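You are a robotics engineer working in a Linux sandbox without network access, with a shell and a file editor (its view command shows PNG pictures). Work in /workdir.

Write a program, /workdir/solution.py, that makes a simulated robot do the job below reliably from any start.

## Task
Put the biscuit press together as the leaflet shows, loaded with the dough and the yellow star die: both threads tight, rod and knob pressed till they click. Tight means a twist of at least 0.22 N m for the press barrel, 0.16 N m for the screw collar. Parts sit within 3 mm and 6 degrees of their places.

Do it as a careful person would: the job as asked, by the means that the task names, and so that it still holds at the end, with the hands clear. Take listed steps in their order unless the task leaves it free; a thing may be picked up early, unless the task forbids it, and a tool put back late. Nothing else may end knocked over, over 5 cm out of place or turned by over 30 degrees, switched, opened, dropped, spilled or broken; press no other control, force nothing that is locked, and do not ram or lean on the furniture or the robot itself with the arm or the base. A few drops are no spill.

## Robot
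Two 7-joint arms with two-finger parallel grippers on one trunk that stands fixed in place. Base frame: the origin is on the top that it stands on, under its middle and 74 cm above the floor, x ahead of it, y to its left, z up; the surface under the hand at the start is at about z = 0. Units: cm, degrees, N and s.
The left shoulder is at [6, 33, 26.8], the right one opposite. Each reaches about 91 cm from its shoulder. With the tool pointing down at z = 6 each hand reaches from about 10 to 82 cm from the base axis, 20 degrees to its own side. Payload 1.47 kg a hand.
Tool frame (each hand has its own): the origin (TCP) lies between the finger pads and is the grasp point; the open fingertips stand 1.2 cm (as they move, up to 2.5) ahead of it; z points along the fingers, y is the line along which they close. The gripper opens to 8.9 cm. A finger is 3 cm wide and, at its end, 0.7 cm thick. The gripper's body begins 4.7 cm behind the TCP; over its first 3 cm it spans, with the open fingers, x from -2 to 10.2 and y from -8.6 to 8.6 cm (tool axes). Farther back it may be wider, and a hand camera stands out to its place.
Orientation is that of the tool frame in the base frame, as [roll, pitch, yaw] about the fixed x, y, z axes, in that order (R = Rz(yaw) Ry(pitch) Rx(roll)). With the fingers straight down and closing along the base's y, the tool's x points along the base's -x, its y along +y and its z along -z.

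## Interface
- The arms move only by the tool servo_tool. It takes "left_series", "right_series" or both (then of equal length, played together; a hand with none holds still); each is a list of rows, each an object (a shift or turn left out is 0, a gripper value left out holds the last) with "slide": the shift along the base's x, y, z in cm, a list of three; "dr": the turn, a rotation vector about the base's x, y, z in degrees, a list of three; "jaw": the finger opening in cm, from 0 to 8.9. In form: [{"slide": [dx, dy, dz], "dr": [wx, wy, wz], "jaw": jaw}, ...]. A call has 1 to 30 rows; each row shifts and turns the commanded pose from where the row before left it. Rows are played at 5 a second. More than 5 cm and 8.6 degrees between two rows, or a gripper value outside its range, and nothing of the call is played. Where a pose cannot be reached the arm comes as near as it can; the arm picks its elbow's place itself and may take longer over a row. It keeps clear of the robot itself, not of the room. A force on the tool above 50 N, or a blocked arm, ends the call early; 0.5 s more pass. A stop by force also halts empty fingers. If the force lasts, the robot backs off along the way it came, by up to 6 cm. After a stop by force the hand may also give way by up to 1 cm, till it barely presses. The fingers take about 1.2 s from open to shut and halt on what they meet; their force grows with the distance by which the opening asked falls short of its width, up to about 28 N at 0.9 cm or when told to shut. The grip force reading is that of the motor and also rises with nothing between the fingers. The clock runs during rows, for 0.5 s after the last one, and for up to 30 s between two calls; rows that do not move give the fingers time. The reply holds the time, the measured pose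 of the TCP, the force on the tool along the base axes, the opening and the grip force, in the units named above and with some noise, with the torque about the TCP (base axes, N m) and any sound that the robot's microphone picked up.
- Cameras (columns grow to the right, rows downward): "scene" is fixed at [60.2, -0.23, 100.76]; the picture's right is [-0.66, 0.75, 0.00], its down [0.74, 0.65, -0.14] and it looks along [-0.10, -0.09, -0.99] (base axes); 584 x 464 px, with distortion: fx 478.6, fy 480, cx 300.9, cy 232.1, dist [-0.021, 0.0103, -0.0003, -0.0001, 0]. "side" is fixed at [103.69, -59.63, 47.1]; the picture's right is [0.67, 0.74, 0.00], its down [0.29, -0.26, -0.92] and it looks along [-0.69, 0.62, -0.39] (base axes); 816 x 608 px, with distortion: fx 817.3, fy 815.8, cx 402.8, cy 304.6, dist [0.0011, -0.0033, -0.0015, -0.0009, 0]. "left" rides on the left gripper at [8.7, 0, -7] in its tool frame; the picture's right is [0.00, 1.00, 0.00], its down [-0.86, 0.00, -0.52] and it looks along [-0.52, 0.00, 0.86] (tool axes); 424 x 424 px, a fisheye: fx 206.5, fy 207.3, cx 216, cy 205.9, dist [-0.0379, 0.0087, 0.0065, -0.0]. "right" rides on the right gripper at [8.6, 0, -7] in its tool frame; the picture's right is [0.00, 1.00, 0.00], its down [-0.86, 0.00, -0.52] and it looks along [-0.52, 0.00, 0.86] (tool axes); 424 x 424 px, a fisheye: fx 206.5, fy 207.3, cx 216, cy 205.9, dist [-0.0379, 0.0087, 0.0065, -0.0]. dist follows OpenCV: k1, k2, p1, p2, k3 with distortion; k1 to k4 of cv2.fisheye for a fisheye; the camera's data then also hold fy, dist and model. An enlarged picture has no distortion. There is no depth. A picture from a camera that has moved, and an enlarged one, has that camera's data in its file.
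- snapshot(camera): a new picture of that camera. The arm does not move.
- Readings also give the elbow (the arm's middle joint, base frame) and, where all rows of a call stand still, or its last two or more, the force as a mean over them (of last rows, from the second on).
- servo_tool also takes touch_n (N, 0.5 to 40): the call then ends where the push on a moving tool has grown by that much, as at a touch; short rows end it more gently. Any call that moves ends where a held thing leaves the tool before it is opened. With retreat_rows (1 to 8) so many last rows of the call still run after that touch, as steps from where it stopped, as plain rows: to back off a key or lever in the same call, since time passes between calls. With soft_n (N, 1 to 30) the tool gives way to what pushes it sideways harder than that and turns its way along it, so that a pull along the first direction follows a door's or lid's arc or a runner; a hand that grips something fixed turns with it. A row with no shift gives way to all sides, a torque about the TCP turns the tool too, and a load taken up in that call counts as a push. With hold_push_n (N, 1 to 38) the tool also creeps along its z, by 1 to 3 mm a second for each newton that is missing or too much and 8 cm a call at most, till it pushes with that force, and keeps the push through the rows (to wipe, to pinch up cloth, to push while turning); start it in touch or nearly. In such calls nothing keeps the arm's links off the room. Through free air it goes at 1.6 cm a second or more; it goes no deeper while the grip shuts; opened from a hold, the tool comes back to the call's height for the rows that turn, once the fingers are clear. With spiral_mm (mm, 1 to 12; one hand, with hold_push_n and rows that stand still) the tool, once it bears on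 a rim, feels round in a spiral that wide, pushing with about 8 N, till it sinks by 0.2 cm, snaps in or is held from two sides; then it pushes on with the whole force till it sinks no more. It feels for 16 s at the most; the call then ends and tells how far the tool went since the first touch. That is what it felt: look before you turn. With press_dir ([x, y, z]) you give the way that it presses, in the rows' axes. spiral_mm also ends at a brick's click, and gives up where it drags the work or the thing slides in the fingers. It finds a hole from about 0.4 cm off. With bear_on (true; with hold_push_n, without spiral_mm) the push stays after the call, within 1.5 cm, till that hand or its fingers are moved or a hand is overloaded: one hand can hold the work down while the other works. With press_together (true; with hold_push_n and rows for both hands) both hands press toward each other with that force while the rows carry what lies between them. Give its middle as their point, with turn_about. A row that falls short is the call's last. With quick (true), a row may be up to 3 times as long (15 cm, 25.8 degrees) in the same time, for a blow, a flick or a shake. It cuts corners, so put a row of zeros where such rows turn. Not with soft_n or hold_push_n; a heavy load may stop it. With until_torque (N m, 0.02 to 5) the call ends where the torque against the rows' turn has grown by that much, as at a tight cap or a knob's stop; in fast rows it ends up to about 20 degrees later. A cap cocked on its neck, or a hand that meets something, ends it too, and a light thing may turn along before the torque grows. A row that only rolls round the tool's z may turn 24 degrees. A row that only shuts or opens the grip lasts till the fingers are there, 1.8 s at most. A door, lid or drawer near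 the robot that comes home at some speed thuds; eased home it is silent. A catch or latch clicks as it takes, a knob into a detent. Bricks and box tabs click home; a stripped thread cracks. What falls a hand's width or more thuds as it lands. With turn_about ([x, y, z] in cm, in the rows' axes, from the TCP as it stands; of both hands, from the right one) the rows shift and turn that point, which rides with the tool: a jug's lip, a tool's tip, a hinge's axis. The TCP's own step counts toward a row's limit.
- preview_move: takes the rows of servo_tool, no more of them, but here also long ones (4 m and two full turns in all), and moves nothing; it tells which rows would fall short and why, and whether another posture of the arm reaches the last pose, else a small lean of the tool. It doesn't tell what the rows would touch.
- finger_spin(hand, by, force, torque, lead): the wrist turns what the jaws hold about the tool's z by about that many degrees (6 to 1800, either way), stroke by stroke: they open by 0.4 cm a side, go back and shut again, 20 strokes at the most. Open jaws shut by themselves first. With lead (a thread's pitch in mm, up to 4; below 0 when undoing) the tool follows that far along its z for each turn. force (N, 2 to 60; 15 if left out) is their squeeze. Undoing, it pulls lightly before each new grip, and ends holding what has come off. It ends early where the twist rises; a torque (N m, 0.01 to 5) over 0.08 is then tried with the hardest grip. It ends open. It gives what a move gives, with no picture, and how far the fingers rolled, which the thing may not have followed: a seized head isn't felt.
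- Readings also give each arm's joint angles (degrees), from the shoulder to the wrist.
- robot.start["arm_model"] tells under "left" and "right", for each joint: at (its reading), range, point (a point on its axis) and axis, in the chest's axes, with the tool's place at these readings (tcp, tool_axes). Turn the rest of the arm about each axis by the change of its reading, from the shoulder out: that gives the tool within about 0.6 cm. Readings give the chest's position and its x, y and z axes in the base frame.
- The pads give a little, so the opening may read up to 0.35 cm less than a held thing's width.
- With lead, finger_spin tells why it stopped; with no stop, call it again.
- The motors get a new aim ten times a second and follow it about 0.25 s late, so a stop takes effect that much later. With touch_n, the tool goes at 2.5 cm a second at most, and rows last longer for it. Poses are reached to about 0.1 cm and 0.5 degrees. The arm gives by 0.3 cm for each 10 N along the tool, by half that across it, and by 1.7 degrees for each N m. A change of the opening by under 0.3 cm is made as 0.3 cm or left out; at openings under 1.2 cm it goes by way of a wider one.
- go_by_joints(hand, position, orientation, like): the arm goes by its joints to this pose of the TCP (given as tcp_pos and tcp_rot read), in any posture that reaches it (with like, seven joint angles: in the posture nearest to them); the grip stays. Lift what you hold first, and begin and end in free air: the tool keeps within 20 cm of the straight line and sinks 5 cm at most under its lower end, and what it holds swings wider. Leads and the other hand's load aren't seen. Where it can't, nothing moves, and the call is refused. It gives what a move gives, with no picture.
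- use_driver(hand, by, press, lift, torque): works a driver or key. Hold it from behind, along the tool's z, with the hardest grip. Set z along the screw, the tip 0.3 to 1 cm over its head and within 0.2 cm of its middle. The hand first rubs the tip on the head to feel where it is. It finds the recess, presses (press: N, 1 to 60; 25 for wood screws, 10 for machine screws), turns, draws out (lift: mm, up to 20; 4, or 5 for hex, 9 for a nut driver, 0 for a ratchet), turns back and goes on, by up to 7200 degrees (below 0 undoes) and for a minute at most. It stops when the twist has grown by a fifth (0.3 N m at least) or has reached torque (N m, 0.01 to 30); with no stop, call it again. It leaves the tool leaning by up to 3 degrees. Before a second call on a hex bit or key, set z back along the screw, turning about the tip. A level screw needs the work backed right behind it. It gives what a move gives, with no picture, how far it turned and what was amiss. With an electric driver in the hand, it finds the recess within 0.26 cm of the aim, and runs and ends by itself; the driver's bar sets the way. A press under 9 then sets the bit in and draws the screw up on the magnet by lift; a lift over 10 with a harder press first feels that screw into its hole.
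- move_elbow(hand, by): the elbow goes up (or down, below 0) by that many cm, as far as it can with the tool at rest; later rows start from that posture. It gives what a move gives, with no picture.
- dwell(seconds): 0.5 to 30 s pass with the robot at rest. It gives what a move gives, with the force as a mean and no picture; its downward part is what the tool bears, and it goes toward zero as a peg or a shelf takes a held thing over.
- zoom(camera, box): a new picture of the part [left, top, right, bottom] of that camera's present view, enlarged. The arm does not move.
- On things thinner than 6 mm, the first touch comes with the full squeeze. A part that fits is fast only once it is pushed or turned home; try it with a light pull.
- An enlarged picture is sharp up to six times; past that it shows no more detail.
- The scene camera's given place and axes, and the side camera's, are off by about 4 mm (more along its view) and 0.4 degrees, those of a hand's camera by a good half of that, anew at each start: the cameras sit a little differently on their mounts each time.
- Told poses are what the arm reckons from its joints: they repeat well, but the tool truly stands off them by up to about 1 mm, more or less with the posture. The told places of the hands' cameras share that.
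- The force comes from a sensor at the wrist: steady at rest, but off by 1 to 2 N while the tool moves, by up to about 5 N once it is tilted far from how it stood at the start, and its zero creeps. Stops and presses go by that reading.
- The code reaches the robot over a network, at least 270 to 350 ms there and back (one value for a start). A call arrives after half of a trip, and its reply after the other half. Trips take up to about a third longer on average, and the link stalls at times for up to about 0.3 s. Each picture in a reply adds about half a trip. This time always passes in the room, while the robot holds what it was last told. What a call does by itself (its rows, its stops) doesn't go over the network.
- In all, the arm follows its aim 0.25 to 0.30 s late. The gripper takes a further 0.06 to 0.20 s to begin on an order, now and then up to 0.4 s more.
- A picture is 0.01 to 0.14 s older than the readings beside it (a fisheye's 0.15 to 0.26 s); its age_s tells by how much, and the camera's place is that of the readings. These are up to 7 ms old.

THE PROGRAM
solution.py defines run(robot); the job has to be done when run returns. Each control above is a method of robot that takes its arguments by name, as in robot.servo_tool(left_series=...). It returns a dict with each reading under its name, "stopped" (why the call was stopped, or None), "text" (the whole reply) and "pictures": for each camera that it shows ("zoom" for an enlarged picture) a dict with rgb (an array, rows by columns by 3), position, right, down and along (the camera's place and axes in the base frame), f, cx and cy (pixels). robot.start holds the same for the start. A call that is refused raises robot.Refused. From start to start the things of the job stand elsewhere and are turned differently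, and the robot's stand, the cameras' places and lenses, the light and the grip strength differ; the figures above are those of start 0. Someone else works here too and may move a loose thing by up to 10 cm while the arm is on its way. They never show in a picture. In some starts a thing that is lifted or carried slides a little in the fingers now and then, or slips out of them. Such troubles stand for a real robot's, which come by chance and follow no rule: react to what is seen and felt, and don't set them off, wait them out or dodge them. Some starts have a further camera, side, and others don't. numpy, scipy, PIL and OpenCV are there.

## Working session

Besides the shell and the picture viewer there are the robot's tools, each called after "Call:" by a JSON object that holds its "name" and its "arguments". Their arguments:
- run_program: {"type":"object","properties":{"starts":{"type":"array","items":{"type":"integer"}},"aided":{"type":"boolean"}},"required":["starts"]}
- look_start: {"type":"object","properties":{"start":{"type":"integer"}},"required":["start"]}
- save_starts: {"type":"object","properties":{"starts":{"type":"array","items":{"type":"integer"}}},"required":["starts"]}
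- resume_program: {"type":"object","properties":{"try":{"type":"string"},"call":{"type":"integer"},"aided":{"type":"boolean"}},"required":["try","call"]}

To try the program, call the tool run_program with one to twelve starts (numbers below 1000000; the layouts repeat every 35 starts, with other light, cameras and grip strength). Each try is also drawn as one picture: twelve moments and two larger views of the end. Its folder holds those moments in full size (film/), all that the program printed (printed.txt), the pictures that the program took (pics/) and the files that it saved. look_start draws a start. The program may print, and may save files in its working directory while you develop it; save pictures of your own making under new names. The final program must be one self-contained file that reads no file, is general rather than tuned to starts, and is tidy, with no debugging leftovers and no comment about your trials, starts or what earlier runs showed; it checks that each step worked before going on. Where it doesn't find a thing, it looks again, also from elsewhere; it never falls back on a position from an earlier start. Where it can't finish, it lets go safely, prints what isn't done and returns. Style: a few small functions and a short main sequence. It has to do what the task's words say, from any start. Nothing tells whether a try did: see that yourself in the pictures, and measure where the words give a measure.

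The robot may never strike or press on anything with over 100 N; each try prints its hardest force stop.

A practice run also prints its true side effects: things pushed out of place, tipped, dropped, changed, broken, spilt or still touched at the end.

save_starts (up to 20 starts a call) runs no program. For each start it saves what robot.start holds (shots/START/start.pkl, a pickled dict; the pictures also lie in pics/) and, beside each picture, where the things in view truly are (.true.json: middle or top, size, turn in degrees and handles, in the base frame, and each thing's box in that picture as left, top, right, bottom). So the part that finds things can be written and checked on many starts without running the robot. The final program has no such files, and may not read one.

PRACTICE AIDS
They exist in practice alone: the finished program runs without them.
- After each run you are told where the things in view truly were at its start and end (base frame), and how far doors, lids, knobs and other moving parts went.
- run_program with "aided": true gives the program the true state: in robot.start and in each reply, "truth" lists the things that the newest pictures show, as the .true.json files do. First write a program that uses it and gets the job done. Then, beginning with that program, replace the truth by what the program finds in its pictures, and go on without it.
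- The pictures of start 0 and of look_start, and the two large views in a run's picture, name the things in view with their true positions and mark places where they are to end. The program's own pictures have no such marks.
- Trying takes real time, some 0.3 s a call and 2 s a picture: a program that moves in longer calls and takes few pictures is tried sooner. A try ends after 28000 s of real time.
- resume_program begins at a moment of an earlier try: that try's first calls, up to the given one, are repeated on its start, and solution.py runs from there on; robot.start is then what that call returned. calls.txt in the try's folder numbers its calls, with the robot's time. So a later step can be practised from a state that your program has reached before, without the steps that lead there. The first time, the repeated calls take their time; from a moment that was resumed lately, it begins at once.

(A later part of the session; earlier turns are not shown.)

```bash
cd /workdir && cat p2_see.py
```

```text
# ---------------------------------------------------------------- seeing

# Each colour is bounded by lines p * violet + q * cool > limit, measured from the table's own tint.
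COLOURS = {
    "red": [(1, 0, .35), (0, -1, 0)],
    "pink": [(1, 0, .28), (0, 1, .04), (.8, -1, 0)],
    "blue": [(0, 1, .62)],
    "yellow": [(-1, 0, .3)],
    "dough": [(-3, 0, .15), (1, 0, -.3)],
    "white": [(0, 1, .3), (0, -1, -.62), (-1, 0, -.3)],
    "metal": [(0, 1, .27), (-1, 0, -.35)],
    "coil": [(2, 1, .36), (-1, 0, -.35)],
    "wood": [(0, -1, -.2), (0, 1, -.2), (1, 0, -.12), (-1, 0, -.12)],
    "board": [(0, 2, .15), (0, -1, -.28)],
}
TABLE = np.array([(8, -58, -1), (70, 52, 9)])    # where things may be
WAYS = 8                                        # edge directions told apart
LAYER = {colour: WAYS + k for k, colour in enumerate(COLOURS)}


def chroma(rgb):
    r, g, b = np.log(rgb + 4).transpose(2, 0, 1)
    return np.array([r + b - 2 * g, b - r])


def table_tint(rgb):
    violet, cool = chroma(cv2.GaussianBlur(rgb.astype(np.float32), (0, 0), 1.5))
    wood = (abs(violet + .13) < .12) & (abs(cool + .5) < .25)
    return np.array([np.median(violet[wood]), np.percentile(cool[wood], 40)])


def colour_map(rgb, tint, name, scale):
    violet, cool = chroma(rgb) - tint[:, None, None]
    margin = np.min([p * violet + q * cool - limit for p, q, limit in COLOURS[name]], axis=0)
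    share = (.5 + margin / .16).clip(0, 1).astype(np.float32)
    if name == "coil" and scale > 8:            # grey and finely striped, with the gaps filled in
        disc = cv2.getStructuringElement(cv2.MORPH_ELLIPSE, (int(.7 * scale + 1.5) | 1,) * 2)
        shade = np.log(rgb + 8)
        stripes = np.linalg.norm(shade - cv2.GaussianBlur(shade, (0, 0), max(.06 * scale, 1.2)), axis=2)
        share, stripes = (cv2.morphologyEx(m, cv2.MORPH_CLOSE, disc) for m in (share, stripes))
        share = np.minimum(share, (cv2.morphologyEx(stripes, cv2.MORPH_OPEN, disc) * 14 - .5).clip(0))
    return share


class View:
    """An undistorted picture of what lies round a point, and what hides things in it."""

    def __init__(self, picture, tint, point, screens=(), slack=(.03, .03)):
        self.axes = np.array([picture["right"], picture["down"], picture["along"]])
        self.eye, self.f = np.array(picture["position"]), picture["f"]
        self.centre = np.array([picture["cx"], picture["cy"]])
        self.screens, self.slack = screens, np.array(slack)
        self.scale = self.f / (self.axes[2] @ (point - self.eye))
        self.rgb = cv2.GaussianBlur(picture["rgb"].astype(np.float32), (0, 0), .7)
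        self.shrink = min(1, 10 / self.scale)
        self.coil = colour_map(self.rgb, tint, "coil", self.scale)
        small, coil = (cv2.GaussianBlur(cv2.resize(m, None, fx=self.shrink, fy=self.shrink,
                                                   interpolation=cv2.INTER_AREA), (0, 0), .5)
                       for m in (self.rgb, self.coil))
        gx, gy = (cv2.Sobel(np.log(small + 8), -1, *k) / 8 for k in ((1, 0), (0, 1)))
        ways = [np.linalg.norm(gx * np.cos(a) + gy * np.sin(a), axis=2) for a in np.arange(WAYS) * np.pi / WAYS]
        ways = (ways - .6 * np.roll(ways, WAYS // 2, axis=0)).clip(0) ** 2
        hues = [coil if c == "coil" else colour_map(small, tint, c, 0) for c in COLOURS]
        self.layers = np.array([*(ways / (ways + .035 ** 2)), *hues], np.float32)

    def pixels(self, points):
        local = (points - self.eye) @ self.axes.T
        return self.f * local[..., :2] / local[..., 2:] + self.centre

    def rays(self, pixels):
        return np.c_[(pixels - self.centre) / self.f, np.ones(len(pixels))] @ self.axes

    def at_height(self, pixels, z):
        rays = self.rays(np.atleast_2d(pixels))
        return self.eye + rays * (z - self.eye[2]) / rays[:, 2:]

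    def shows(self, points, screens):
        """Which of the points are in the picture with none of the screens in front of them."""
        pixels = self.pixels(points)
        shown = ((pixels > 2) & (pixels < np.array(self.rgb.shape[1::-1]) - 3)).all(1)
        for thing in screens:
            shown &= thing.cast(self.eye, points - self.eye)[0] > 1 - .06 * self.scale / self.f
        return shown

    def before(self, thing):
        """The other things that may stand in front of this one."""
        sight = unit(thing.middle - self.eye)
        return [other for other in self.screens if other.shape is not thing.shape and
                np.linalg.norm(np.cross(other.middle - self.eye, sight)) < other.shape.reach + thing.shape.reach]

    def table_top(self):
        """The outline, in pixels, of all the wood that the picture shows."""
        wood = cv2.erode(np.uint8(self.layers[LAYER["wood"]] > .5), np.ones((7, 7)))
        _, labels, stats, _ = cv2.connectedComponentsWithStats(cv2.dilate(wood, np.ones((7, 7))))
        large = np.flatnonzero(stats[:, cv2.CC_STAT_AREA] > wood.sum() / 10)
        pixels = cv2.findNonZero(np.uint8(np.isin(labels, large) & (labels > 0)))
        return np.zeros((1, 2)) if pixels is None else cv2.convexHull(pixels)[:, 0] / self.shrink

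    def edges(self, thing, step):
        """The thing's visible edge points, their pixels and the edges' normals in the picture."""
        points, tangents = thing.shape.edges(to_local(thing.pose, self.eye), step)
        points, tangents = to_world(thing.pose, points), tangents @ thing.pose[:3, :3].T
        shown = self.shows(points, [thing, *self.before(thing)])
        pixels = self.pixels(points[shown])
        normals = (self.pixels(points[shown] + .01 * tangents[shown]) - pixels) @ [[0, 1], [-1, 0]]
        return points[shown], pixels, normals / (np.linalg.norm(normals, axis=1)[:, None] + 1e-9)

    def match(self, thing, within=0.0):
        """The thing slid level, by that many cm at most, to where it looks most like the picture."""
        shape, home = thing.shape, self.pixels(thing.middle)
        _, rim, normals = self.edges(thing, shape.reach / 8)
        way = np.round(np.arctan2(normals[:, 1], normals[:, 0]) * WAYS / np.pi).astype(int) % WAYS
        grid = home + (np.mgrid[-13:14, -13:14].reshape(2, -1).T * shape.reach / 11
                       * self.f / (self.axes[2] @ (thing.middle - self.eye)))
        depth, colour = thing.cast(self.eye, self.rays(grid))
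        inside = np.isfinite(depth)
        beside = cv2.dilate(inside.reshape(27, 27).astype(np.uint8), np.ones((3, 3))).ravel() > inside
        depth[~inside] = self.axes[2] @ (thing.middle - self.eye)
        shown = self.shows(self.eye + self.rays(grid) * depth[:, None], self.before(thing))
        tinted = inside & shown & np.isin(colour, list(COLOURS))
        if len(rim) < 8:
            return Thing(shape, thing.pose)
        span = int(within * self.scale * self.shrink)
        steps = np.mgrid[-span:span + 1, -span:span + 1].reshape(2, -1).T

        def mean(layer, pixels, default=0.0):
            u, v = np.round((pixels.T + .5) * self.shrink - .5).astype(int)
            height, width = self.layers.shape[1:]
            index = ((layer * height + v) * width + u)[:, None] + steps @ [1, width]
            return (self.layers.take(index, mode="clip").sum(0) + 2 * default) / (len(u) + 2)

        hue = (mean(np.array([LAYER[c] for c in colour[tinted]], int), grid[tinted], .7)
               - .6 * mean(LAYER[shape.colour], grid[beside & shown]))
        edge = hue if shape.colour == "coil" else mean(way, rim)
        scores = np.sqrt(edge.clip(0) * hue.clip(0)) * min(1, 2 * shown[inside].mean() if inside.any() else 0)
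        best = scores.argmax()
        place = self.at_height(home + steps[best] / self.shrink, thing.middle[2])[0]
        return Thing(shape, shift(place - thing.middle) @ thing.pose, float(scores[best]))

    def misfit(self, thing, within):
        """For each edge point: how far off the picture's edge lies, and how much that counts."""
        points, pixels, normals = self.edges(thing, thing.shape.reach / 20)
        if len(points) == 0:
            return points, pixels, normals, np.zeros(0), np.zeros(0)
        image = 5 * self.coil if thing.shape.colour == "coil" else np.sqrt(self.rgb)
        span = max(within * self.scale, 2.0)
        offsets = np.linspace(-span, span, 21)
        ahead, behind = (cv2.remap(image, np.float32(pixels[:, None] + (offsets + s)[:, None] * normals[:, None]),
                                   None, cv2.INTER_LINEAR, borderMode=cv2.BORDER_REPLICATE)
                         for s in np.array([1, -1]) * max(span / 10, 1))
        contrast = np.linalg.norm(np.atleast_3d(ahead - behind), axis=2)
        peak = (contrast[:, 1:-1] >= np.maximum(contrast[:, :-2], contrast[:, 2:])) * contrast[:, 1:-1]
        best = (np.sqrt(peak) * np.exp(-(offsets[1:-1] / span) ** 2)).argmax(1)
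        before, top, after = (contrast[np.arange(len(best)), best + k] for k in range(3))
        fine = ((after - before) / (2 * (2 * top - before - after) + 1e-6)).clip(-1, 1)
        off, noise = offsets[best + 1] + fine * span / 10, max(span / 3, .7)
        sure = 1 - 1 / (1 + (peak.max(1).clip(None, top) / .5) ** 2)
        return points, pixels, normals, off, np.sqrt(sure / (noise ** 2 + off ** 2) * min(1, 100 / len(off)))

    def offset(self, thing, within):
        """Like misfit, for the thing as a whole."""
        found, home = self.match(thing, within), self.pixels(thing.middle)
        weight = np.full(2, found.score * 10 / self.scale)
        return np.tile(thing.middle, (2, 1)), np.tile(home, (2, 1)), np.eye(2), self.pixels(found.middle) - home, weight


def fit(thing, views, loose=(1, 1, 1, 15, 15, 15), within=.5):
    """The thing shifted and turned so that its edges lie on those of all the views.

    Each view may be off sideways, downward and in scale by its own slack.
    """
    sigma = np.r_[loose, np.ravel([[*view.slack, .015] for view in views])]
    state, first = np.zeros(len(sigma)), thing
    for span in [None, *np.geomspace(max(.4, thing.shape.reach / 14), .08, 8)]:
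        rows, gaps = [np.diag(1 / sigma)], [-state / sigma]
        for k, view in enumerate(views):
            own = slice(6 + 3 * k, 9 + 3 * k)
            slips = np.c_[view.axes[:2].T, view.eye - thing.middle]
            seen = thing.moved(shift(slips @ state[own]))
            points, pixels, normals, off, weight = view.misfit(seen, span) if span else view.offset(seen, within)
            pull = np.c_[normals * view.f, -((pixels - view.centre) * normals).sum(1)] @ view.axes
            pull /= (points - view.eye) @ view.axes[2:].T
            row = np.zeros((len(points), len(sigma)))
            row[:, :6], row[:, own] = np.c_[pull, np.radians(np.cross(points - seen.middle, pull))], pull @ slips
            rows.append(row * weight[:, None])
            gaps.append(off * weight)
        state += np.linalg.lstsq(np.vstack(rows), np.concatenate(gaps), rcond=None)[0]
        thing = first.moved(shift(state[:3]) @ turn(state[3:6], first.middle))
    thing.score = np.mean([view.match(thing.moved(shift(slip[:2] @ view.axes[:2])), .11).score
                           for view, slip in zip(views, state[6:].reshape(-1, 3))])
    return thing


def polish(thing, view, pivots, steps=(8, 4)):
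    """The thing swung about its middle, and slid a little, for as long as it matches better."""
    thing = view.match(thing, .5)
    for step in steps:
        for _ in range(4):
            best = max((view.match(thing.moved(turn(sign * step * pivot, thing.middle)), .4)
                        for pivot in pivots for sign in (-1, 1)), key=score)
            if best.score < thing.score + .005:
                break
            thing = best
    return thing


def score(thing):
    return thing.score


def outline(thing, step=.7):
    return to_world(thing.pose, thing.shape.edges(9 * X, step)[0])


def rest_poses(name, shape, tilt):
    """The thing at that tilt, turned every way, at the height where it is likely to rest."""
    if name == "leaflet":
        return [Thing(shape, turn(a * Z) @ turn(60.5 * Y)) for a in range(-9, 10, 3)]
    if name == "board":
        return [Thing(shape, turn(a * Z)) for a in range(-28, 29, 4)]
    if name == "rod" and tilt == 0:
        return [Thing(STANDING_ROD, shift(Z))]
    floor = 2 if "die" in name else .5 * (name != "press")
    things = [Thing(shape, frame(0 * Z, heading(a, tilt))) for a in range(0, 360, 15 if tilt % 180 else 360)]
    return [thing.moved(shift(Z * (floor - outline(thing)[:, 2].min()))) for thing in things]


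def blobs(view, shape, count, screens=()):
    """The points on the table where the shape's colour gathers most, in patches of about its size."""
    share = view.layers[LAYER[shape.colour]]
    pixels = (np.mgrid[:share.shape[0], :share.shape[1]][::-1].reshape(2, -1).T + .5) / view.shrink - .5
    places = view.at_height(pixels, 2.0)
    top = cv2.fillConvexPoly(np.zeros(share.shape), np.int32(view.table_top() * view.shrink), 1).ravel()
    within = top * ((places > TABLE[0]) & (places < TABLE[1])).all(1)
    size = getattr(shape, "radius", shape.reach / 1.5) * view.scale * view.shrink
    share = (cv2.GaussianBlur(share * within.reshape(share.shape), (0, 0), .6 * size, borderType=cv2.BORDER_CONSTANT)
             - isinstance(shape, Round) * cv2.GaussianBlur(share, (0, 0), 2 * size))
    peaks = np.flatnonzero((share == cv2.dilate(share, np.ones((int(size) + 2,) * 2))) & (share > .08))
    places = places[peaks[np.argsort(-share.flat[peaks])]]
    return places[view.shows(view.at_height(view.pixels(places), 0), screens)][:count]


def search(poses, view, point, within):
    """The best match among the poses, each with its colour about where the point is seen."""
    pixel, marks = view.pixels(point), [to_world(thing.pose, thing.shape.mark) for thing in poses]
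    return max((view.match(thing.moved(shift(view.at_height(pixel, mark[2])[0] - mark)), within)
                for thing, mark in zip(poses, marks)), key=score)


def recognise(name, shape, views, point, within=2.5):
    """The thing with its colour near that point, resting in the way that fits the views best."""
    view, tilts, fits = views[-1], RESTS.get(name, (0,)), []
    found = [search(rest_poses(name, shape, tilt), view, point, within) for tilt in tilts]
    for rank, (thing, tilt) in enumerate(zip(found, tilts)):
        if thing.score >= max(map(score, found)) - .25:
            sway = 8 if tilt % 180 else .01
            if tilt % 180:
                thing = polish(thing, view, [Z, unit(np.cross(Z, thing.axis))])
            fits.append((fit(thing, views, (1, 1, .7, sway, sway, sway)), .03 * rank + .03 * (rank > 1)))
    return max(fits, key=lambda found: found[0].score - found[1])[0]


def find_flat(name, view):
    """Fits of the leaflet or a board, one for each patch of its colour, the best first."""
    shape, found = SHAPES[name], []
    for point in blobs(view, shape, 3):
        best = max((search(rest_poses(name, shape, 0), view, point + np.r_[step, 0] * shape.reach / 3,
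                           1 + shape.reach / 4) for step in product((-1, 0, 1), repeat=2)), key=score)
        found.append(fit(polish(best, view, [Z], (1,)), [view], (2, 2, .01, .01, .01, 3)))
    return sorted(found, key=score, reverse=True)
```

```bash
cd /workdir && cat p3_arm.py
```

```text
# ---------------------------------------------------------------- the robot

SIDE = {"left": 1, "right": -1}
OTHER = {"left": "right", "right": "left"}
WIDE = 8.9
CHANCE = np.random.default_rng(0)               # so that a second attempt need not repeat the first
PAD = 1.55                                      # half a finger's width


def fingertip(jaw):
    """How far the fingertips stand ahead of the TCP at that opening."""
    return np.sqrt(5.47 ** 2 - (jaw / 2 - .95) ** 2) - 3


def gripper(pose, jaw):
    """The gripper as boxes; the first six are its fingers."""
    y, z = jaw / 2, fingertip(jaw)
    boxes = [Box((-PAD, s * (y + a), z - b), (PAD, s * (y + c), z - d)) for s in (-1, 1)
             for a, b, c, d in ((0, 4.4, .7, 0), (.7, 4.4, 1.3, 1.1), (0, 6.5, 2.8, 3.6))]
    boxes += [Box((-2, -y - 4.4, -9), (2.8, y + 4.4, -4.6)), Box((-3.8, -4.5, -15), (3.8, 4.5, -8.5)),
              Box((-5.5, -1.6, -12.3), (-3.2, 1.6, -8.5)), Box((7.5, -1.6, -10.4), (11.1, 1.6, -6.8)),
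              Box((3.7, -1, -13), (8.5, 1, -9))]
    return [Thing(box, pose) for box in boxes]


@cache
def gripper_points(jaw):
    """Points all over the gripper's surface, in the tool's frame."""
    points = []
    for k, part in enumerate(gripper(np.eye(4), jaw)):
        box, step = part.shape, .8 if k < 6 else 1.3
        grid = np.array([*product(*(np.linspace(a, b, 2 + int((b - a) / step)) for a, b in zip(box.low, box.high)))])
        points.append(grid[box.distance(grid) > -1e-6])
    return np.vstack(points)


def clearance(points, things, radii=0.0):
    """The least gap between balls at the points and the things, as far as it is under 4 cm."""
    gaps = [4.0]
    for thing in things:
        near = np.linalg.norm(points - thing.middle, axis=1) - radii < thing.shape.reach + 4
        if near.any():
            gaps.append((thing.distance(points[near]) - (radii + 0 * near)[near]).min())
    return min(gaps)


def camera_pose(picture):
    return frame(picture["position"], picture["along"], picture["right"])


class Arm:
    """One arm's kinematics and bulk."""

    def __init__(self, start, hand):
        model, self.side = start["arm_model"][hand], SIDE[hand]
        chest = np.vstack([np.c_[np.transpose(start["chest axes"]), start["chest position"]], [0, 0, 0, 1]])
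        self.zero, (self.low, self.high) = np.array(model["at"]), np.transpose(model["range"])
        self.points, self.axes = to_world(chest, model["point"]), np.array(model["axis"]) @ chest[:3, :3].T
        self.tool = chest @ frame(model["tcp"], model["tool_axes"][2], model["tool_axes"][0])

    def forward(self, joints):
        """The tool's pose, and a point and the direction of each joint's axis."""
        turns = Rotation.from_rotvec(self.axes * (joints - self.zero)[:, None], degrees=True).as_matrix()
        pose, points, axes = np.eye(4), [], []
        for point, axis, rotation in zip(self.points, self.axes, turns):
            points.append(pose[:3, :3] @ point + pose[:3, 3])
            axes.append(pose[:3, :3] @ axis)
            pose[:3, :3] = pose[:3, :3] @ rotation
            pose[:3, 3] = points[-1] - pose[:3, :3] @ point
        return pose @ self.tool, np.array(points), np.array(axes)

    def inverse(self, goal, joints):
        """Joints that reach the goal with the third left as it is, or None."""
        joints = np.array(joints, float)
        for _ in range(20):
            pose, points, axes = self.forward(joints)
            error = np.r_[(goal - pose)[:3, 3] / 30, np.radians(turn_between(pose, goal))]
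            if abs(error).max() < .002:
                joints[::2] = (joints[::2] + 180) % 360 - 180
                return joints if (joints > self.low + 8).all() and (joints < self.high - 8).all() else None
            slopes = np.vstack([np.cross(axes, pose[:3, 3] - points).T / 30, axes.T]) * [1, 1, 0, 1, 1, 1, 1]
            step = slopes.T @ np.linalg.solve(slopes @ slopes.T + 1e-4 * np.eye(6), error)
            joints += np.degrees(step) * min(1, .6 / abs(step).max())
        return None

    def postures(self, goal):
        """Joints that reach the goal with room to spare, the easiest first."""
        wrist = to_world(goal, -27 * Z) - self.points[1]
        bearing = np.degrees(np.arctan2(wrist[1], wrist[0])) * self.axes[0, 2]
        elbows = (0, -30, 30, -15, 15) if np.linalg.norm(wrist) < 73 else ()
        for elbow, (roll, spin) in product(elbows, ((0, 0), (-90, 0), (90, 0), (-90, 140), (90, -140))):
            joints = self.inverse(goal, [bearing, 0, elbow, 110, roll, 70, spin])
            if joints is not None and self.at_ease(joints):
                yield joints

    @staticmethod
    def at_ease(joints):
        return (abs(joints - [40, 0, 0, 97, 0, 86, 0]) < [85, 70, 90, 73, 135, 76, 161]).all()

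    def balls(self, joints):
        """Centres and radii of balls that cover the links."""
        pose, p, a = self.forward(joints)
        inner, outer = -7 * self.side * a[1], 8 * self.side * a[5]
        links = [(p[1], p[2], 5.5), (p[3] - 6 * a[3], p[3] + 6 * a[3], 5.5), (p[3], p[5], 5.5), (p[5], p[6], 5),
                 (p[6] - 8 * pose[:3, 2], to_world(pose, -18 * Z), 4.8),
                 (p[1] + inner, p[1] + inner + 14 * unit(p[2] - p[1]), 4.7),
                 (p[5] + outer, p[5] + outer + 16 * unit(p[3] - p[5]), 4)]
        return (np.vstack([np.linspace(start, end, 8) for start, end, _ in links]),
                np.repeat([radius for *_, radius in links], 8))


class Rig:
    """The robot with its newest readings, and what it knows of the things round it."""

    def __init__(self, robot):
        self.robot, self.reading, self.cameras = robot, robot.start, robot.start["pictures"]
        self.arms = {hand: Arm(robot.start, hand) for hand in SIDE}
        self.tints = {camera: table_tint(picture["rgb"]) for camera, picture in self.cameras.items()}
        self.mounts = {hand: np.linalg.inv(self.pose(hand)) @ camera_pose(self.cameras[hand]) for hand in SIDE}
        self.drift = np.zeros(3)                # how far the scene camera stands off its told place
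        self.floors = [Thing(Box((-50, -90, -9), (90, 90, 0)), np.eye(4))]
        self.fixtures, self.wall = [], 46.0
        self.things = {}                        # what is loose on the table, by name
        self.held = {}                          # for a hand, the name of its part and the part in the tool's frame
        self.sounds = ""
        self.setbacks = 0                       # in the present step
        self.built = {"ring": 0.0}              # the parts of the press and their heights

    def call(self, control, **arguments):
        try:
            reply = getattr(self.robot, control)(**arguments)
        except self.robot.Refused as refusal:
            raise Setback(f"{control} was refused: {refusal}") from None
        if "left_tcp_pos" in reply:
            self.reading = reply
        self.sounds += str(reply.get("heard") or "")
        for hand in list(self.held):
            gone = f"({hand} hand): the held thing left" in str(reply.get("stopped"))
            if gone or self.jaw(hand) < .5 or self.read(hand, "grip_force") < .5:
                raise Setback(f"the {self.held.pop(hand)[0]} slipped from the fingers")
        return reply

    def read(self, hand, name):
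        return np.array(self.reading[f"{hand}_{name}"])

    def pose(self, hand):
        rotation = Rotation.from_euler("xyz", self.read(hand, "tcp_rot"), degrees=True).as_matrix()
        return frame(self.read(hand, "tcp_pos"), rotation[:, 2], rotation[:, 0])

    def jaw(self, hand):
        return round(float(self.read(hand, "opening")), 1)

    def load(self, hand):
        return self.held[hand][1].moved(self.pose(hand))

    def tool(self, hand):
        """The gripper and what it holds."""
        return gripper(self.pose(hand), self.jaw(hand)) + ([self.load(hand)] if hand in self.held else [])

    def tool_points(self, hand):
        """Points all over the gripper and what it holds, in the tool's frame."""
        load = [outline(self.held[hand][1])] if hand in self.held else []
        return np.vstack([gripper_points(self.jaw(hand)), *load])

    def loose(self, without):
        return [thing for name, thing in self.things.items() if name not in without]

    def look(self, camera, points, margin, without=(), slack=(.03, .03)):
        """An enlarged picture of the points and what lies within the margin round them."""
        data, points = self.cameras[camera], np.atleast_2d(points)
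        local = to_local(self.pose(camera) @ self.mounts[camera] if camera in SIDE else camera_pose(data), points)
        off = np.linalg.norm(local[:, :2], axis=1) + 1e-6
        spread = np.arctan2(off, local[:, 2]) / off if camera in SIDE else 1 / local[:, 2]
        pixels = data["f"] * spread[:, None] * local[:, :2] + [data["cx"], data["cy"]]
        border = data["f"] * margin / np.linalg.norm(local, axis=1)[:, None]
        low, high, size = (pixels - border).min(0), (pixels + border).max(0), np.array(data["rgb"].shape[1::-1])
        half = size / 2 * np.clip(((high - low) / size).max(), 1 / 6, 1)
        centre = np.clip((low + high) / 2, half, size - half)
        picture = self.call("zoom", camera=camera, box=[*centre - half, *centre + half])["pictures"]["zoom"]
        picture = {**picture, "position": picture["position"] + self.drift * (camera == "scene")}
        screens = self.loose(without) + self.fixtures[:1] + self.tool("left") + self.tool("right")
        return View(picture, self.tints[camera], points.mean(0), screens, slack)

    def body(self, hand, joints=None):
        joints = self.read(hand, "joint angles") if joints is None else joints
        return Thing(Balls(*self.arms[hand].balls(joints)), np.eye(4))

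    def around(self, hand, without=()):
        """All that this arm may run into."""
        return self.floors + self.fixtures + self.loose(without) + self.tool(OTHER[hand]) + [self.body(OTHER[hand])]

    def gap(self, hand, joints, things):
        """The least gap between the things and the arm with its gripper and load."""
        points = to_world(self.arms[hand].forward(joints)[0], self.tool_points(hand))
        return min(self.arm_gap(hand, joints, things), clearance(points, things))

    def arm_gap(self, hand, joints, things):
        centres, radii = self.arms[hand].balls(joints)
        return clearance(centres, things, radii)

    def posture(self, hand, poses, things):
        """Joints for the first pose from which the arm can go on through the others, or None."""
        for first in self.arms[hand].postures(poses[0]):
            joints = first
            for pose in poses:
                joints = self.arms[hand].inverse(pose, joints)
                if joints is None or not Arm.at_ease(joints) or self.arm_gap(hand, joints, things) < 1.5:
                    break
            else:
                return first
        return None

    def routes(self, hand, start, end):
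        """Ways from some joints to others: over all that is loose, or straight, then round by chance."""
        arm = self.arms[hand]
        poses = [arm.forward(joints)[0] for joints in (start, end)]
        hang = max(-(self.tool_points(hand) @ pose[2, :3]).min() for pose in poses)
        safe = max([outline(thing)[:, 2].max() for thing in self.loose(())], default=12) + hang + 2
        far = np.linalg.norm((poses[1] - poses[0])[:2, 3]) > 6
        for spread, height in product([0] + [25] * 8, (safe, 0, 38, 48) if far else (0, safe, 38, 48)):
            up, down = (arm.inverse(shift(Z * max(height - pose[2, 3], 0)) @ pose, joints)
                        for pose, joints in zip(poses, (start, end)))
            if up is not None and down is not None:
                via = (up + down) / 2 + CHANCE.uniform(-spread, spread, 7) * [1, 1, 1, 1, 0, 1, 0]
                if not spread or Arm.at_ease(via):
                    stops = [up, via, down] if spread else [up, down]
                    yield [start, *(stop for stop in stops if abs(stop - [start, end]).max(1).min() > 3), end]

    def route(self, hand, end):
        """Joints to pass, from the present ones to the last, on a way through free air."""
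        start, things = self.read(hand, "joint angles"), self.around(hand)
        least = min(self.gap(hand, joints, things) for joints in (start, end)) - .3
        for need in (2.5, 1.0):
            for route in self.routes(hand, start, end):
                if all(self.gap(hand, joints, things) > min(need, least) for a, b in pairwise(route)
                       for joints in np.linspace(a, b, 3 + int(abs(b - a).max() / 4))[1:]):
                    return route
        raise Setback("there is no free way for the arm")

    def travel(self, hand, goal, joints=None):
        """Goes to a pose by the joints, round whatever is in the way."""
        joints = self.posture(hand, [goal], self.around(hand)) if joints is None else joints
        if joints is None:
            raise Setback("a pose is out of reach")
        stops = [stop for a, b in pairwise(self.route(hand, joints))
                 for stop in np.linspace(a, b, 2 + int(abs(b - a).max() / 100))[1:]]
        for stop in stops:
            pose = goal if stop is stops[-1] else self.arms[hand].forward(stop)[0]
            reply = self.call("go_by_joints", hand=hand, position=list(pose[:3, 3]), like=list(stop),
                              orientation=list(Rotation.from_matrix(pose[:3, :3]).as_euler("xyz", degrees=True)))
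            if reply["stopped"]:
                raise Setback(reply["stopped"])

    def station(self, hand, height=32):
        """Where the hand waits, out of the scene camera's way."""
        return frame([35, SIDE[hand] * min(38, self.wall - 15 if hand == "left" else 38), height], -Z, X)

    def park(self, hand):
        if abs(self.pose(hand) - self.station(hand)).max() > .5:
            self.travel(hand, self.station(hand))

    def follow(self, hand, poses, **options):
        """Plays a row for each pose; tells why it stopped early, if it did."""
        rows = [{"slide": list((b - a)[:3, 3]), "dr": list(turn_between(a, b))}
                for a, b in pairwise([self.pose(hand), *poses])]
        for k in range(0, len(rows), 30):
            stopped = self.call("servo_tool", **{f"{hand}_series": rows[k:k + 30]}, **options)["stopped"]
            if stopped:
                return stopped
        return None

    def feel(self, hand, goal, pace, **options):
        """Goes straight to a pose, by that many cm a row; tells why it stopped early, if it did."""
        start = self.pose(hand)
        slide, spin = (goal - start)[:3, 3], turn_between(start, goal)
        count = 1 + int(max(np.linalg.norm(slide) / pace, np.linalg.norm(spin) / 6))
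        return self.follow(hand, [shift(slide * part) @ turn(spin * part, start[:3, 3]) @ start
                                  for part in np.linspace(0, 1, count + 1)[1:]], **options)

    def move(self, hand, goal, pace=2.0, **options):
        stopped = self.feel(hand, goal, pace, **options)
        if stopped:
            raise Setback(stopped)

    def slide(self, hand, by, pace=2.0):
        self.move(hand, shift(by) @ self.pose(hand), pace)

    def back_off(self, hand, by):
        self.slide(hand, -by * self.pose(hand)[:3, 2])

    def set_jaw(self, hand, jaw):
        self.call("servo_tool", **{f"{hand}_series": [{"jaw": float(min(jaw, WIDE))}, {}, {}, {}]})

    def let_go(self, hand):
        del self.held[hand]
        self.set_jaw(hand, self.jaw(hand) + 2.4)

    def wrench(self, hand):
        """The force on the resting tool, and the torque about its TCP."""
        self.call("dwell", seconds=.5)
        return np.array([self.read(hand, "ft_force"), self.read(hand, "moment")])
```

```bash
cd /workdir && sed -n 1,380p p4_job.py
```

```text
# ---------------------------------------------------------------- finding things

SURE = {"spring": .62, "rod": .6, "dough": .65, "press": .7}    # the least match that tells a thing from others
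MIDDLE = np.array([42.0, 0, 0])


def find_fixtures(rig):
    """The leaflet and the two boards; where one camera does not show them all, the next is asked."""
    leaflets, boards = [], []
    for camera in sorted(rig.cameras, key=["scene", "side", "left", "right"].index):
        view = rig.look(camera, MIDDLE, 100)
        leaflets = leaflets or [thing for thing in find_flat("leaflet", view) if thing.score > .45]
        for board in find_flat("board", view):
            if board.score > .45 and all(np.linalg.norm(board.foot - other.foot) > 15 for other in boards):
                boards.append(board)
        if leaflets and len(boards) > 1:
            return leaflets[0], boards[:2]
    raise Setback("the leaflet and the two boards were not all found")


def map_room(rig, view):
    """Notes what stays put: the leaflet on its stand, the boards with their fittings, and the wall."""
    leaflet, boards = find_fixtures(rig)
    board = max(boards, key=lambda thing: thing.foot[1]).pose
    rig.wall = max(rig.wall, view.at_height(view.table_top(), 0)[:, 1].max())
    rig.floors += [Thing(Box((-12.8, -9.8, -1), (12.8, 9.8, 1)), thing.pose) for thing in boards]
    rig.fixtures = [leaflet, Thing(Box((-20, -21, 0), (-5, 21, 1)), leaflet.pose @ turn(-60.5 * Y)),
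                    Thing(Box((-50, rig.wall, 0), (90, 99, 150)), np.eye(4)),
                    Thing(SHAPES["peg"], board @ shift([-8, -4, 1])),
                    Thing(SHAPES["socket"], board @ shift([-8, 5, 1]))]
    rig.things["rod"] = Thing(STANDING_ROD, rig.fixtures[-1].pose)


def floor_under(rig, points):
    """The height of the table or board under each point."""
    points = np.atleast_2d(points) * [1, 1, 0] + Z / 2
    return (np.min([floor.distance(points) for floor in rig.floors], axis=0) < -.3).astype(int)


def settle(rig, name, thing, eye):
    """The thing moved along the line of sight till it rests on the table, a board or a die's pedestal."""
    ends = [thing.foot, 2 * thing.middle - thing.foot]
    if name == "spring" and abs(thing.axis[2]) < .5 and np.ptp(floor_under(rig, ends)) == 0:
        thing = thing.moved(swing(thing.axis, thing.axis * [1, 1, 0], thing.middle))
    points = outline(thing, .3)
    lowest = points[:, 2].min()
    level = floor_under(rig, points[points[:, 2] < lowest + .3].mean(0))[0]
    level += level and "die" in name and lowest > 1.4
    sight = thing.middle - eye
    return thing.moved(shift(sight / sight[2] * (level - lowest)))


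def mark(thing):
    return to_world(thing.pose, thing.shape.mark)


def find(rig, name, shape, camera, view):
    """Looks closely at the thing's last place and at each patch of its colour; gives the thing or None."""
    others, found = rig.loose([name]), []
    places = [mark(rig.things[name])] if name in rig.things else []
    patches = blobs(view, shape, 6, others + rig.fixtures[:1])
    poses = [pose for tilt in RESTS.get(name, (0,))[:2] for pose in rest_poses(name, shape, tilt)]
    rough = sorted((search(poses, view, point, 2.5) for point in patches), key=score, reverse=True)
    for point in places + [mark(thing) for thing in rough[:3] if thing.score > .35]:
        close = rig.look(camera, point, 2 * shape.reach + 2, [name])
        found.append(settle(rig, name, recognise(name, shape, [close], point), close.eye))
        if found[-1].score > SURE.get(name, .76) + .05:
            break
    return max((thing for thing in found if thing.score > SURE.get(name, .76)), key=score, default=None)


def find_from_elsewhere(rig, name, shape):
    """Goes over the table with the hands' cameras."""
    for hand in SIDE:
        for x, y in ((42, 34), (56, 34), (56, 12), (42, 12)):
            point = np.array([x, SIDE[hand] * y, 0])
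            rig.travel(hand, frame([x, np.clip(point[1], -50, rig.wall - 15), 32], -Z, X))
            thing = find(rig, name, shape, hand, rig.look(hand, point, 17, [name]))
            if thing:
                return thing
        rig.park(hand)
    raise Setback(f"the {name} was not found")


def true_up(rig):
    """Learns how far the scene camera is off, from where the hands' cameras see the press."""
    press = rig.things["press"]
    seen = [fit(press, [rig.look(hand, outline(press), 4, ["press"])], (2, 2, .01, .01, .01, .01), 2.5) for hand in SIDE]
    offsets = [thing.foot - press.foot for thing in seen if thing.score > .6]
    rig.drift = np.mean(offsets or [np.zeros(3)], axis=0)
    rig.things = {name: thing.moved(shift(rig.drift)) for name, thing in rig.things.items()}
    rig.floors, rig.fixtures = ([thing.moved(shift(rig.drift)) for thing in group] for group in (rig.floors, rig.fixtures))


def survey(rig, *needed):
    """Brings the map of the table up to date, and makes sure of the things that are needed next."""
    for hand in SIDE:
        rig.park(hand)
    first = not rig.fixtures
    view = rig.look("scene", MIDDLE, 100, list(rig.things))
    if first:
        map_room(rig, view)
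        view.screens = view.screens + rig.fixtures[:1]
    taken = [*rig.built, *(name for name, _ in rig.held.values())]
    shapes = {"press": stack(rig.built)} | {name: SHAPES[name] for name in [*PARTS, "blue die", "pink die"] if name not in taken}
    for name, shape in shapes.items():
        known = rig.things.get(name)
        if name in needed or known is None or view.match(known, .8).score < .55:
            thing = find(rig, name, shape, "scene", view)
            if thing or name in needed:
                rig.things[name] = thing or find_from_elsewhere(rig, name, shape)
    if first:
        rig.fixtures += [Thing(SHAPES["peg"], shift(thing.foot - 2 * Z)) for name, thing in rig.things.items() if "die" in name]
        true_up(rig)


# ---------------------------------------------------------------- taking a part

# width, tip: what the fingers close on at the part's top, and how high on it their tips then stand.
# girth, low: the same for the middle of a grip that leaves the top free for the other hand.
# meets, drop, seat: the height of its foot as it first meets the press, as it is let go, and as it then sits.
# shows: the least match that it gives when it is in the press.
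Part = namedtuple("Part", "width tip girth low meets drop seat shows")
PARTS = {
    "die": Part(5.0, .32, 5.0, .35, 3.4, 3.08, 1.4, .4),
    "barrel": Part(5.0, 8.5, 5.0, 4.0, 3.4, 2.85, 2.85, .55),
    "dough": Part(4.1, 4.6, 4.1, 1.5, 12.6, 8.0, 2.1, .3),
    "piston": Part(2.0, 2.4, 4.3, .6, 12.6, 10.2, 8.3, .45),
    "rod": Part(1.0, 3.9, 1.0, 1.5, 11.9, 10.35, 10.35, .3),
    "collar": Part(5.8, .8, 5.8, .9, 19.45, 13.5, 11.95, .55),
    "spring": Part(1.9, 3.5, 1.9, 1.2, 20.85, 13.7, 13.7, .5),
    "knob": Part(4.0, 1.4, 4.0, 2.1, 20.85, 19.6, 19.6, .55),
}
EITHER_WAY_UP, CLICKS = ("die", "dough", "spring"), ("rod", "knob")
SLACK = 2.6                                     # how much wider than a part the fingers come at it
# overlap: how far the part reaches in between the fingers; opening: how wide they are on the way in.
Grip = namedtuple("Grip", "cost thing pose width overlap opening")


def grip_pose(thing, height, azimuth, lean, depth, width):
    """The tool with its tips that far past a point on the axis; it leans to its camera's side."""
    return (frame(thing.foot, thing.axis, Z + .01 * X) @ turn(azimuth * Z) @ shift(height * Z) @ turn(lean * Y)
            @ frame((fingertip(width) - depth) * Z, -Z, X))


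def backed(pose, by):
    return pose @ shift(-by * Z)


def top_grips(name, thing, leans=(0,)):
    part = PARTS[name]
    return [Grip(abs(lean) / 10, thing, grip_pose(thing, part.tip, azimuth, lean, 0, part.width), part.width,
                 SHAPES[name].height - part.tip, part.width + SLACK)
            for azimuth, lean in product(range(0, 360, 15), leans)]


def side_grips(name, thing):
    """Grips from above across a lying or upturned part, best those that leave its top free."""
    part, shape, grips = PARTS[name], SHAPES[name], []
    heights = [part.low, *np.arange(2, shape.height - 1.7, 2.2)]
    for azimuth, lean, sign in product(range(0, 360, 15), (70, 90, 110, 130, 155, 180), (1, -1)):
        pose = grip_pose(thing, 0, azimuth, sign * lean, 0, part.girth)
        for height, depth, corner in product(heights, (1.1, .7, .4), (0, .8)) if pose[2, 2] < -.7 else ():
            cost = 5 - depth + corner + .8 * abs(height - part.low) + lean / 100 + (lean < 90)
            if corner == 0 or abs(pose[2, 0]) > .25:
                placed = shift(height * thing.axis) @ pose @ shift([corner * np.sign(pose[2, 0]), 0, depth])
                grips.append(Grip(cost, thing, placed, part.girth, depth + shape.radius, part.girth + SLACK))
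    return grips


def room(rig, grip, things):
    """How much room the gripper has as it comes in open and then shuts."""
    wide = gripper_points(min(grip.opening, WIDE))
    points = to_world(grip.pose, np.vstack([gripper_points(grip.width), wide, wide[::3] - 3 * Z, wide[::3] - 7 * Z]))
    return min(clearance(points, things), 6 * clearance(points, rig.floors), 1.5)


def effort(rig, hand, pose):
    """How awkward the pose is for that hand; after setbacks, chance has a greater say."""
    return (np.linalg.norm(turn_between(rig.pose(hand), pose)) / 150 + abs(backed(pose, 25)[1, 3] - 25 * SIDE[hand]) / 60
            + CHANCE.uniform(0, .05 + .5 * rig.setbacks))


def easiest(rig, hands, grips, without, stand_off):
    """The best of the grips that a hand can reach, with that hand and its joints at the stand-off."""
    things, least, best = rig.fixtures + rig.loose(without), np.inf, None
    options = [(grip.cost + effort(rig, hand, grip.pose), hand, grip) for grip in grips for hand in hands]
    for cost, hand, grip in sorted(options, key=lambda option: option[0]):
        gap = room(rig, grip, things) if cost + .6 < least else 0
        if gap > .1 and cost + 1 / (gap + .1) < least:
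            way = [backed(grip.pose, grip.overlap + stand_off), grip.pose]
            joints = rig.posture(hand, way, rig.around(hand, without))
            if joints is not None:
                least, best = cost + 1 / (gap + .1), (hand, grip, joints)
    if best is None:
        raise Setback("there is no room for a grip")
    return best


def grips_on_table(name, thing):
    ways = [thing] + [thing.moved(turn(180 * thing.pose[:3, 0], thing.middle))] * (name in EITHER_WAY_UP)
    leans = (0,) if name == "die" else (0, 20, -20)
    return [grip._replace(cost=grip.cost + angle(grip.pose[:3, 2], -Z) / 60 + narrower, opening=grip.opening - narrower)
            for way in ways for grip in top_grips(name, way, leans) + side_grips(name, way)
            for narrower in (0, 1.4) if grip.pose[2, 2] < -.7]


def in_jaws(rig, hand, thing):
    """The thing in the tool's frame, as the shut fingers centre it."""
    thing = thing.moved(np.linalg.inv(rig.pose(hand)))
    return thing.moved(shift(-thing.middle[1] * Y) @ swing(thing.axis, thing.axis * [1, 0, 1], thing.middle))


def refit(thing, views):
    """A held part as the views show it: near where it should be, unless it has clearly slid."""
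    return max(fit(thing, views, (.5, .5, 1, 5, 5, 5), .4), fit(thing, views, (1, 1, 1, 9, 9, 9), 1.5),
               key=lambda found: found.score - .12 * np.linalg.norm(found.middle - thing.middle))


def close_on(rig, hand, name, grip):
    rig.move(hand, grip.pose, .4, touch_n=6)
    for jaw in (grip.width + .4, grip.width - .6) if name == "dough" else (0,):
        rig.set_jaw(hand, jaw)
    if not grip.width - .8 < rig.jaw(hand) < grip.width + .4:
        raise Setback(f"the fingers missed the {name}")
    rig.held[hand] = name, in_jaws(rig, hand, Thing(SHAPES[name], grip.thing.pose))


def pick_up(rig, name):
    """Takes a part from the table, looking at it twice on the way in."""
    hands, views = list(SIDE), []
    for stand_off in (13, 4, 3):
        hand, grip, joints = easiest(rig, hands, grips_on_table(name, rig.things[name]), [name], stand_off)
        hands = [hand]
        if abs(rig.jaw(hand) - min(grip.opening, WIDE)) > .4:
            rig.set_jaw(hand, grip.opening)
        rig.travel(hand, backed(grip.pose, grip.overlap + stand_off), joints)
        if len(views) < 2:
            views.append(rig.look(hand, outline(grip.thing), 2.5, [name]))
            thing = recognise(name, SHAPES[name], views, mark(grip.thing))
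            if thing.score < SURE.get(name, .76) - .12:
                raise Setback(f"the {name} is no longer where it was")
            rig.things[name] = settle(rig, name, thing, views[-1].eye)
    close_on(rig, hand, name, grip)
    del rig.things[name]
    rig.slide(hand, 9 * Z, 1.0)


def put_down(rig, hand):
    """Sets what the hand holds on a free, even stretch of the table or a board."""
    (name, load), things, places = rig.held[hand], rig.fixtures + rig.loose(()), []
    for azimuth in range(0, 360, 45):
        pose = frame(0 * Z, -Z, heading(azimuth))
        axis = load.moved(pose).axis
        pose = swing(axis, axis * (Z if abs(axis[2]) > .85 else 1 - Z), 0 * Z) @ pose
        points = outline(load.moved(pose))
        lowest = min(points[:, 2].min(), to_world(pose, gripper_points(rig.jaw(hand)))[:, 2].min() - .2)
        for spot in product(range(38, 59, 4), range(-32, 33, 4), [-lowest]):
            floor = floor_under(rig, points * [1.3, 1.3, 1] + spot)
            gap, place = clearance(points + spot, things, 4), shift(spot + floor[0] * Z) @ pose
            if np.ptp(floor) == 0 and gap > -3:
                places.append(Grip(-gap, load.moved(place), place, rig.jaw(hand), 3, rig.jaw(hand) + 2.4))
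    _, place, joints = easiest(rig, [hand], places, (), 3)
    rig.travel(hand, backed(place.pose, 6), joints)
    rig.feel(hand, shift(-.1 * Z) @ place.pose, .2, touch_n=3)
    rig.let_go(hand)
    rig.things[name] = place.thing
    rig.back_off(hand, 10)


def takers_grips(rig, giver, name):
    """The three best grips on the top of a held part that keep clear of the holding fingers."""
    given, grips = rig.pose(giver), []
    for grip in top_grips(name, rig.load(giver)):
        gap = clearance(to_world(grip.pose, gripper_points(grip.width)), gripper(given, rig.jaw(giver)))
        cost = -20 * min(gap, .2) - abs(grip.pose[:3, 1] @ given[:3, 1]) - .1 * grip.pose[:3, 0] @ given[:3, 2]
        grips += [grip._replace(cost=cost)] * bool(gap > -.2)
    return sorted(grips, key=lambda grip: grip.cost)[:3]


def meeting(rig, giver, name):
    """Where the giver can hold its part out: the other hand's grip, the motion there and joints for both."""
    taker, given = OTHER[giver], rig.pose(giver)
    things = rig.floors + rig.fixtures + rig.loose(())
    for grip, z, roll, x, yaw in product(takers_grips(rig, giver, name), (24, 30, 36), (0, 30, -30, 90, -90, 180),
                                         (48, 55), (0, 20, -20)):
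        towards, away = -given[:3, 2], -grip.pose[:3, 2]
        now = frame(grip.thing.middle, towards - away, towards + away + .01 * given[:3, 0])
        motion = frame([x, 0, z], heading(90 * SIDE[giver] + yaw), Z) @ turn(roll * Z) @ np.linalg.inv(now)
        poses = {giver: [motion @ given, backed(motion @ given, 9)],
                 taker: [backed(motion @ grip.pose, grip.overlap + 10), motion @ grip.pose]}
        if all(clearance(to_world(pose, gripper_points(WIDE)), things) > 3 for way in poses.values() for pose in way):
            joints = {hand: rig.posture(hand, way, things) for hand, way in poses.items()}
            if all(found is not None for found in joints.values()):
                return grip, motion, joints
    put_down(rig, giver)
    raise Setback(f"the {name} had to be set down for a better grip")


def hand_over(rig, giver, name):
    """Passes a part that lay on its side or on its head to the other hand, which takes it by the top."""
    taker, (grip, motion, joints) = OTHER[giver], meeting(rig, giver, name)
    rig.travel(giver, motion @ rig.pose(giver), joints[giver])
    rig.set_jaw(taker, grip.opening)
    rig.travel(taker, backed(motion @ grip.pose, grip.overlap + 10), joints[taker])
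    views = []
    for stand_off in (3.5, 2.5):
        thing = rig.load(giver)
        views.append(rig.look(taker, outline(thing), 2))
        thing = refit(thing, views)
        if thing.score < SURE.get(name, .76) - .3:
            raise Setback(f"the {name} is not seen in the fingers")
        rig.held[giver] = name, in_jaws(rig, giver, thing)
        thing = rig.load(giver)
        pose = frame(thing.foot + thing.axis * (PARTS[name].tip + fingertip(grip.width)), -thing.axis,
                     (motion @ grip.pose)[:3, 0])
        rig.move(taker, backed(pose, grip.overlap + stand_off))
    close_on(rig, taker, name, grip._replace(thing=thing, pose=pose))
    rig.let_go(giver)
    rig.back_off(giver, 9)
    rig.park(giver)


def fetch(rig, name):
    """Gets the part into a hand, held by its top; tells which hand that is."""
    if not rig.held:
        pick_up(rig, name)
    (hand, (_, thing)), = rig.held.items()
    if angle(thing.axis, -Z) < 40:
        return hand
    hand_over(rig, hand, name)
    return OTHER[hand]


# ---------------------------------------------------------------- putting a part in

def watch(rig, hand, point, rises=(30, 42)):
    """Brings a hand's camera to where it sees the point from the side; tells from which azimuth."""
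    things = rig.around(hand)
    for distance, rise, azimuth in product((32, 27), rises, np.array([90, 70, 110, 50]) * SIDE[hand]):
        pose = frame(0 * Z, -heading(azimuth, 68 - rise), heading(azimuth))
        pose = shift(point + distance * heading(azimuth, 90 - rise) - (pose @ rig.mounts[hand])[:3, 3]) @ pose
        joints = rig.posture(hand, [pose], things)
        if joints is not None and rig.gap(hand, joints, things) > 3:
            rig.set_jaw(hand, WIDE)
            rig.travel(hand, pose, joints)
            return azimuth
    raise Setback("there is no place from which to watch the press")


def two_views(rig, hand, points):
    """From the working hand, which is trusted only sideways, and from the watching one."""
    return [rig.look(hand, points, 1.5, ["press"], (.03, 1)), rig.look(OTHER[hand], points, 2, ["press"])]


def over_press(rig, hand, azimuth=None):
    """The tool's pose that holds its part upright, a little over the press."""
    press, thing, pose = rig.things["press"], rig.load(hand), rig.pose(hand)
    if azimuth is not None:
        upright = frame(0 * Z, -Z, heading(azimuth)) @ np.linalg.inv(pose)
        thing, pose = thing.moved(upright), upright @ pose
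    lean = swing(thing.axis, Z, thing.foot) if angle(thing.axis, Z) > 2 else np.eye(4)
    return shift(press.foot + (press.shape.height + 2) * Z - thing.foot) @ lean @ pose


def line_up(rig, hand, name):
    """Holds the part over the press, and moves it till both cameras see the two in line."""
    watcher, press = OTHER[hand], rig.things["press"]
    azimuth = watch(rig, watcher, to_world(press.pose, press.shape.height * Z))
    for swivel in (-55, -70, -40, 55, -125):
        pose = over_press(rig, hand, azimuth + swivel * SIDE[watcher])
        way = [pose, shift(Z * (PARTS[name].drop - press.shape.height - 2)) @ pose]
        joints = rig.posture(hand, way, rig.around(hand))
        if joints is not None:
            break
    rig.travel(hand, pose, joints)
    for look in range(6):
        press, thing = rig.things["press"], rig.load(hand)
```

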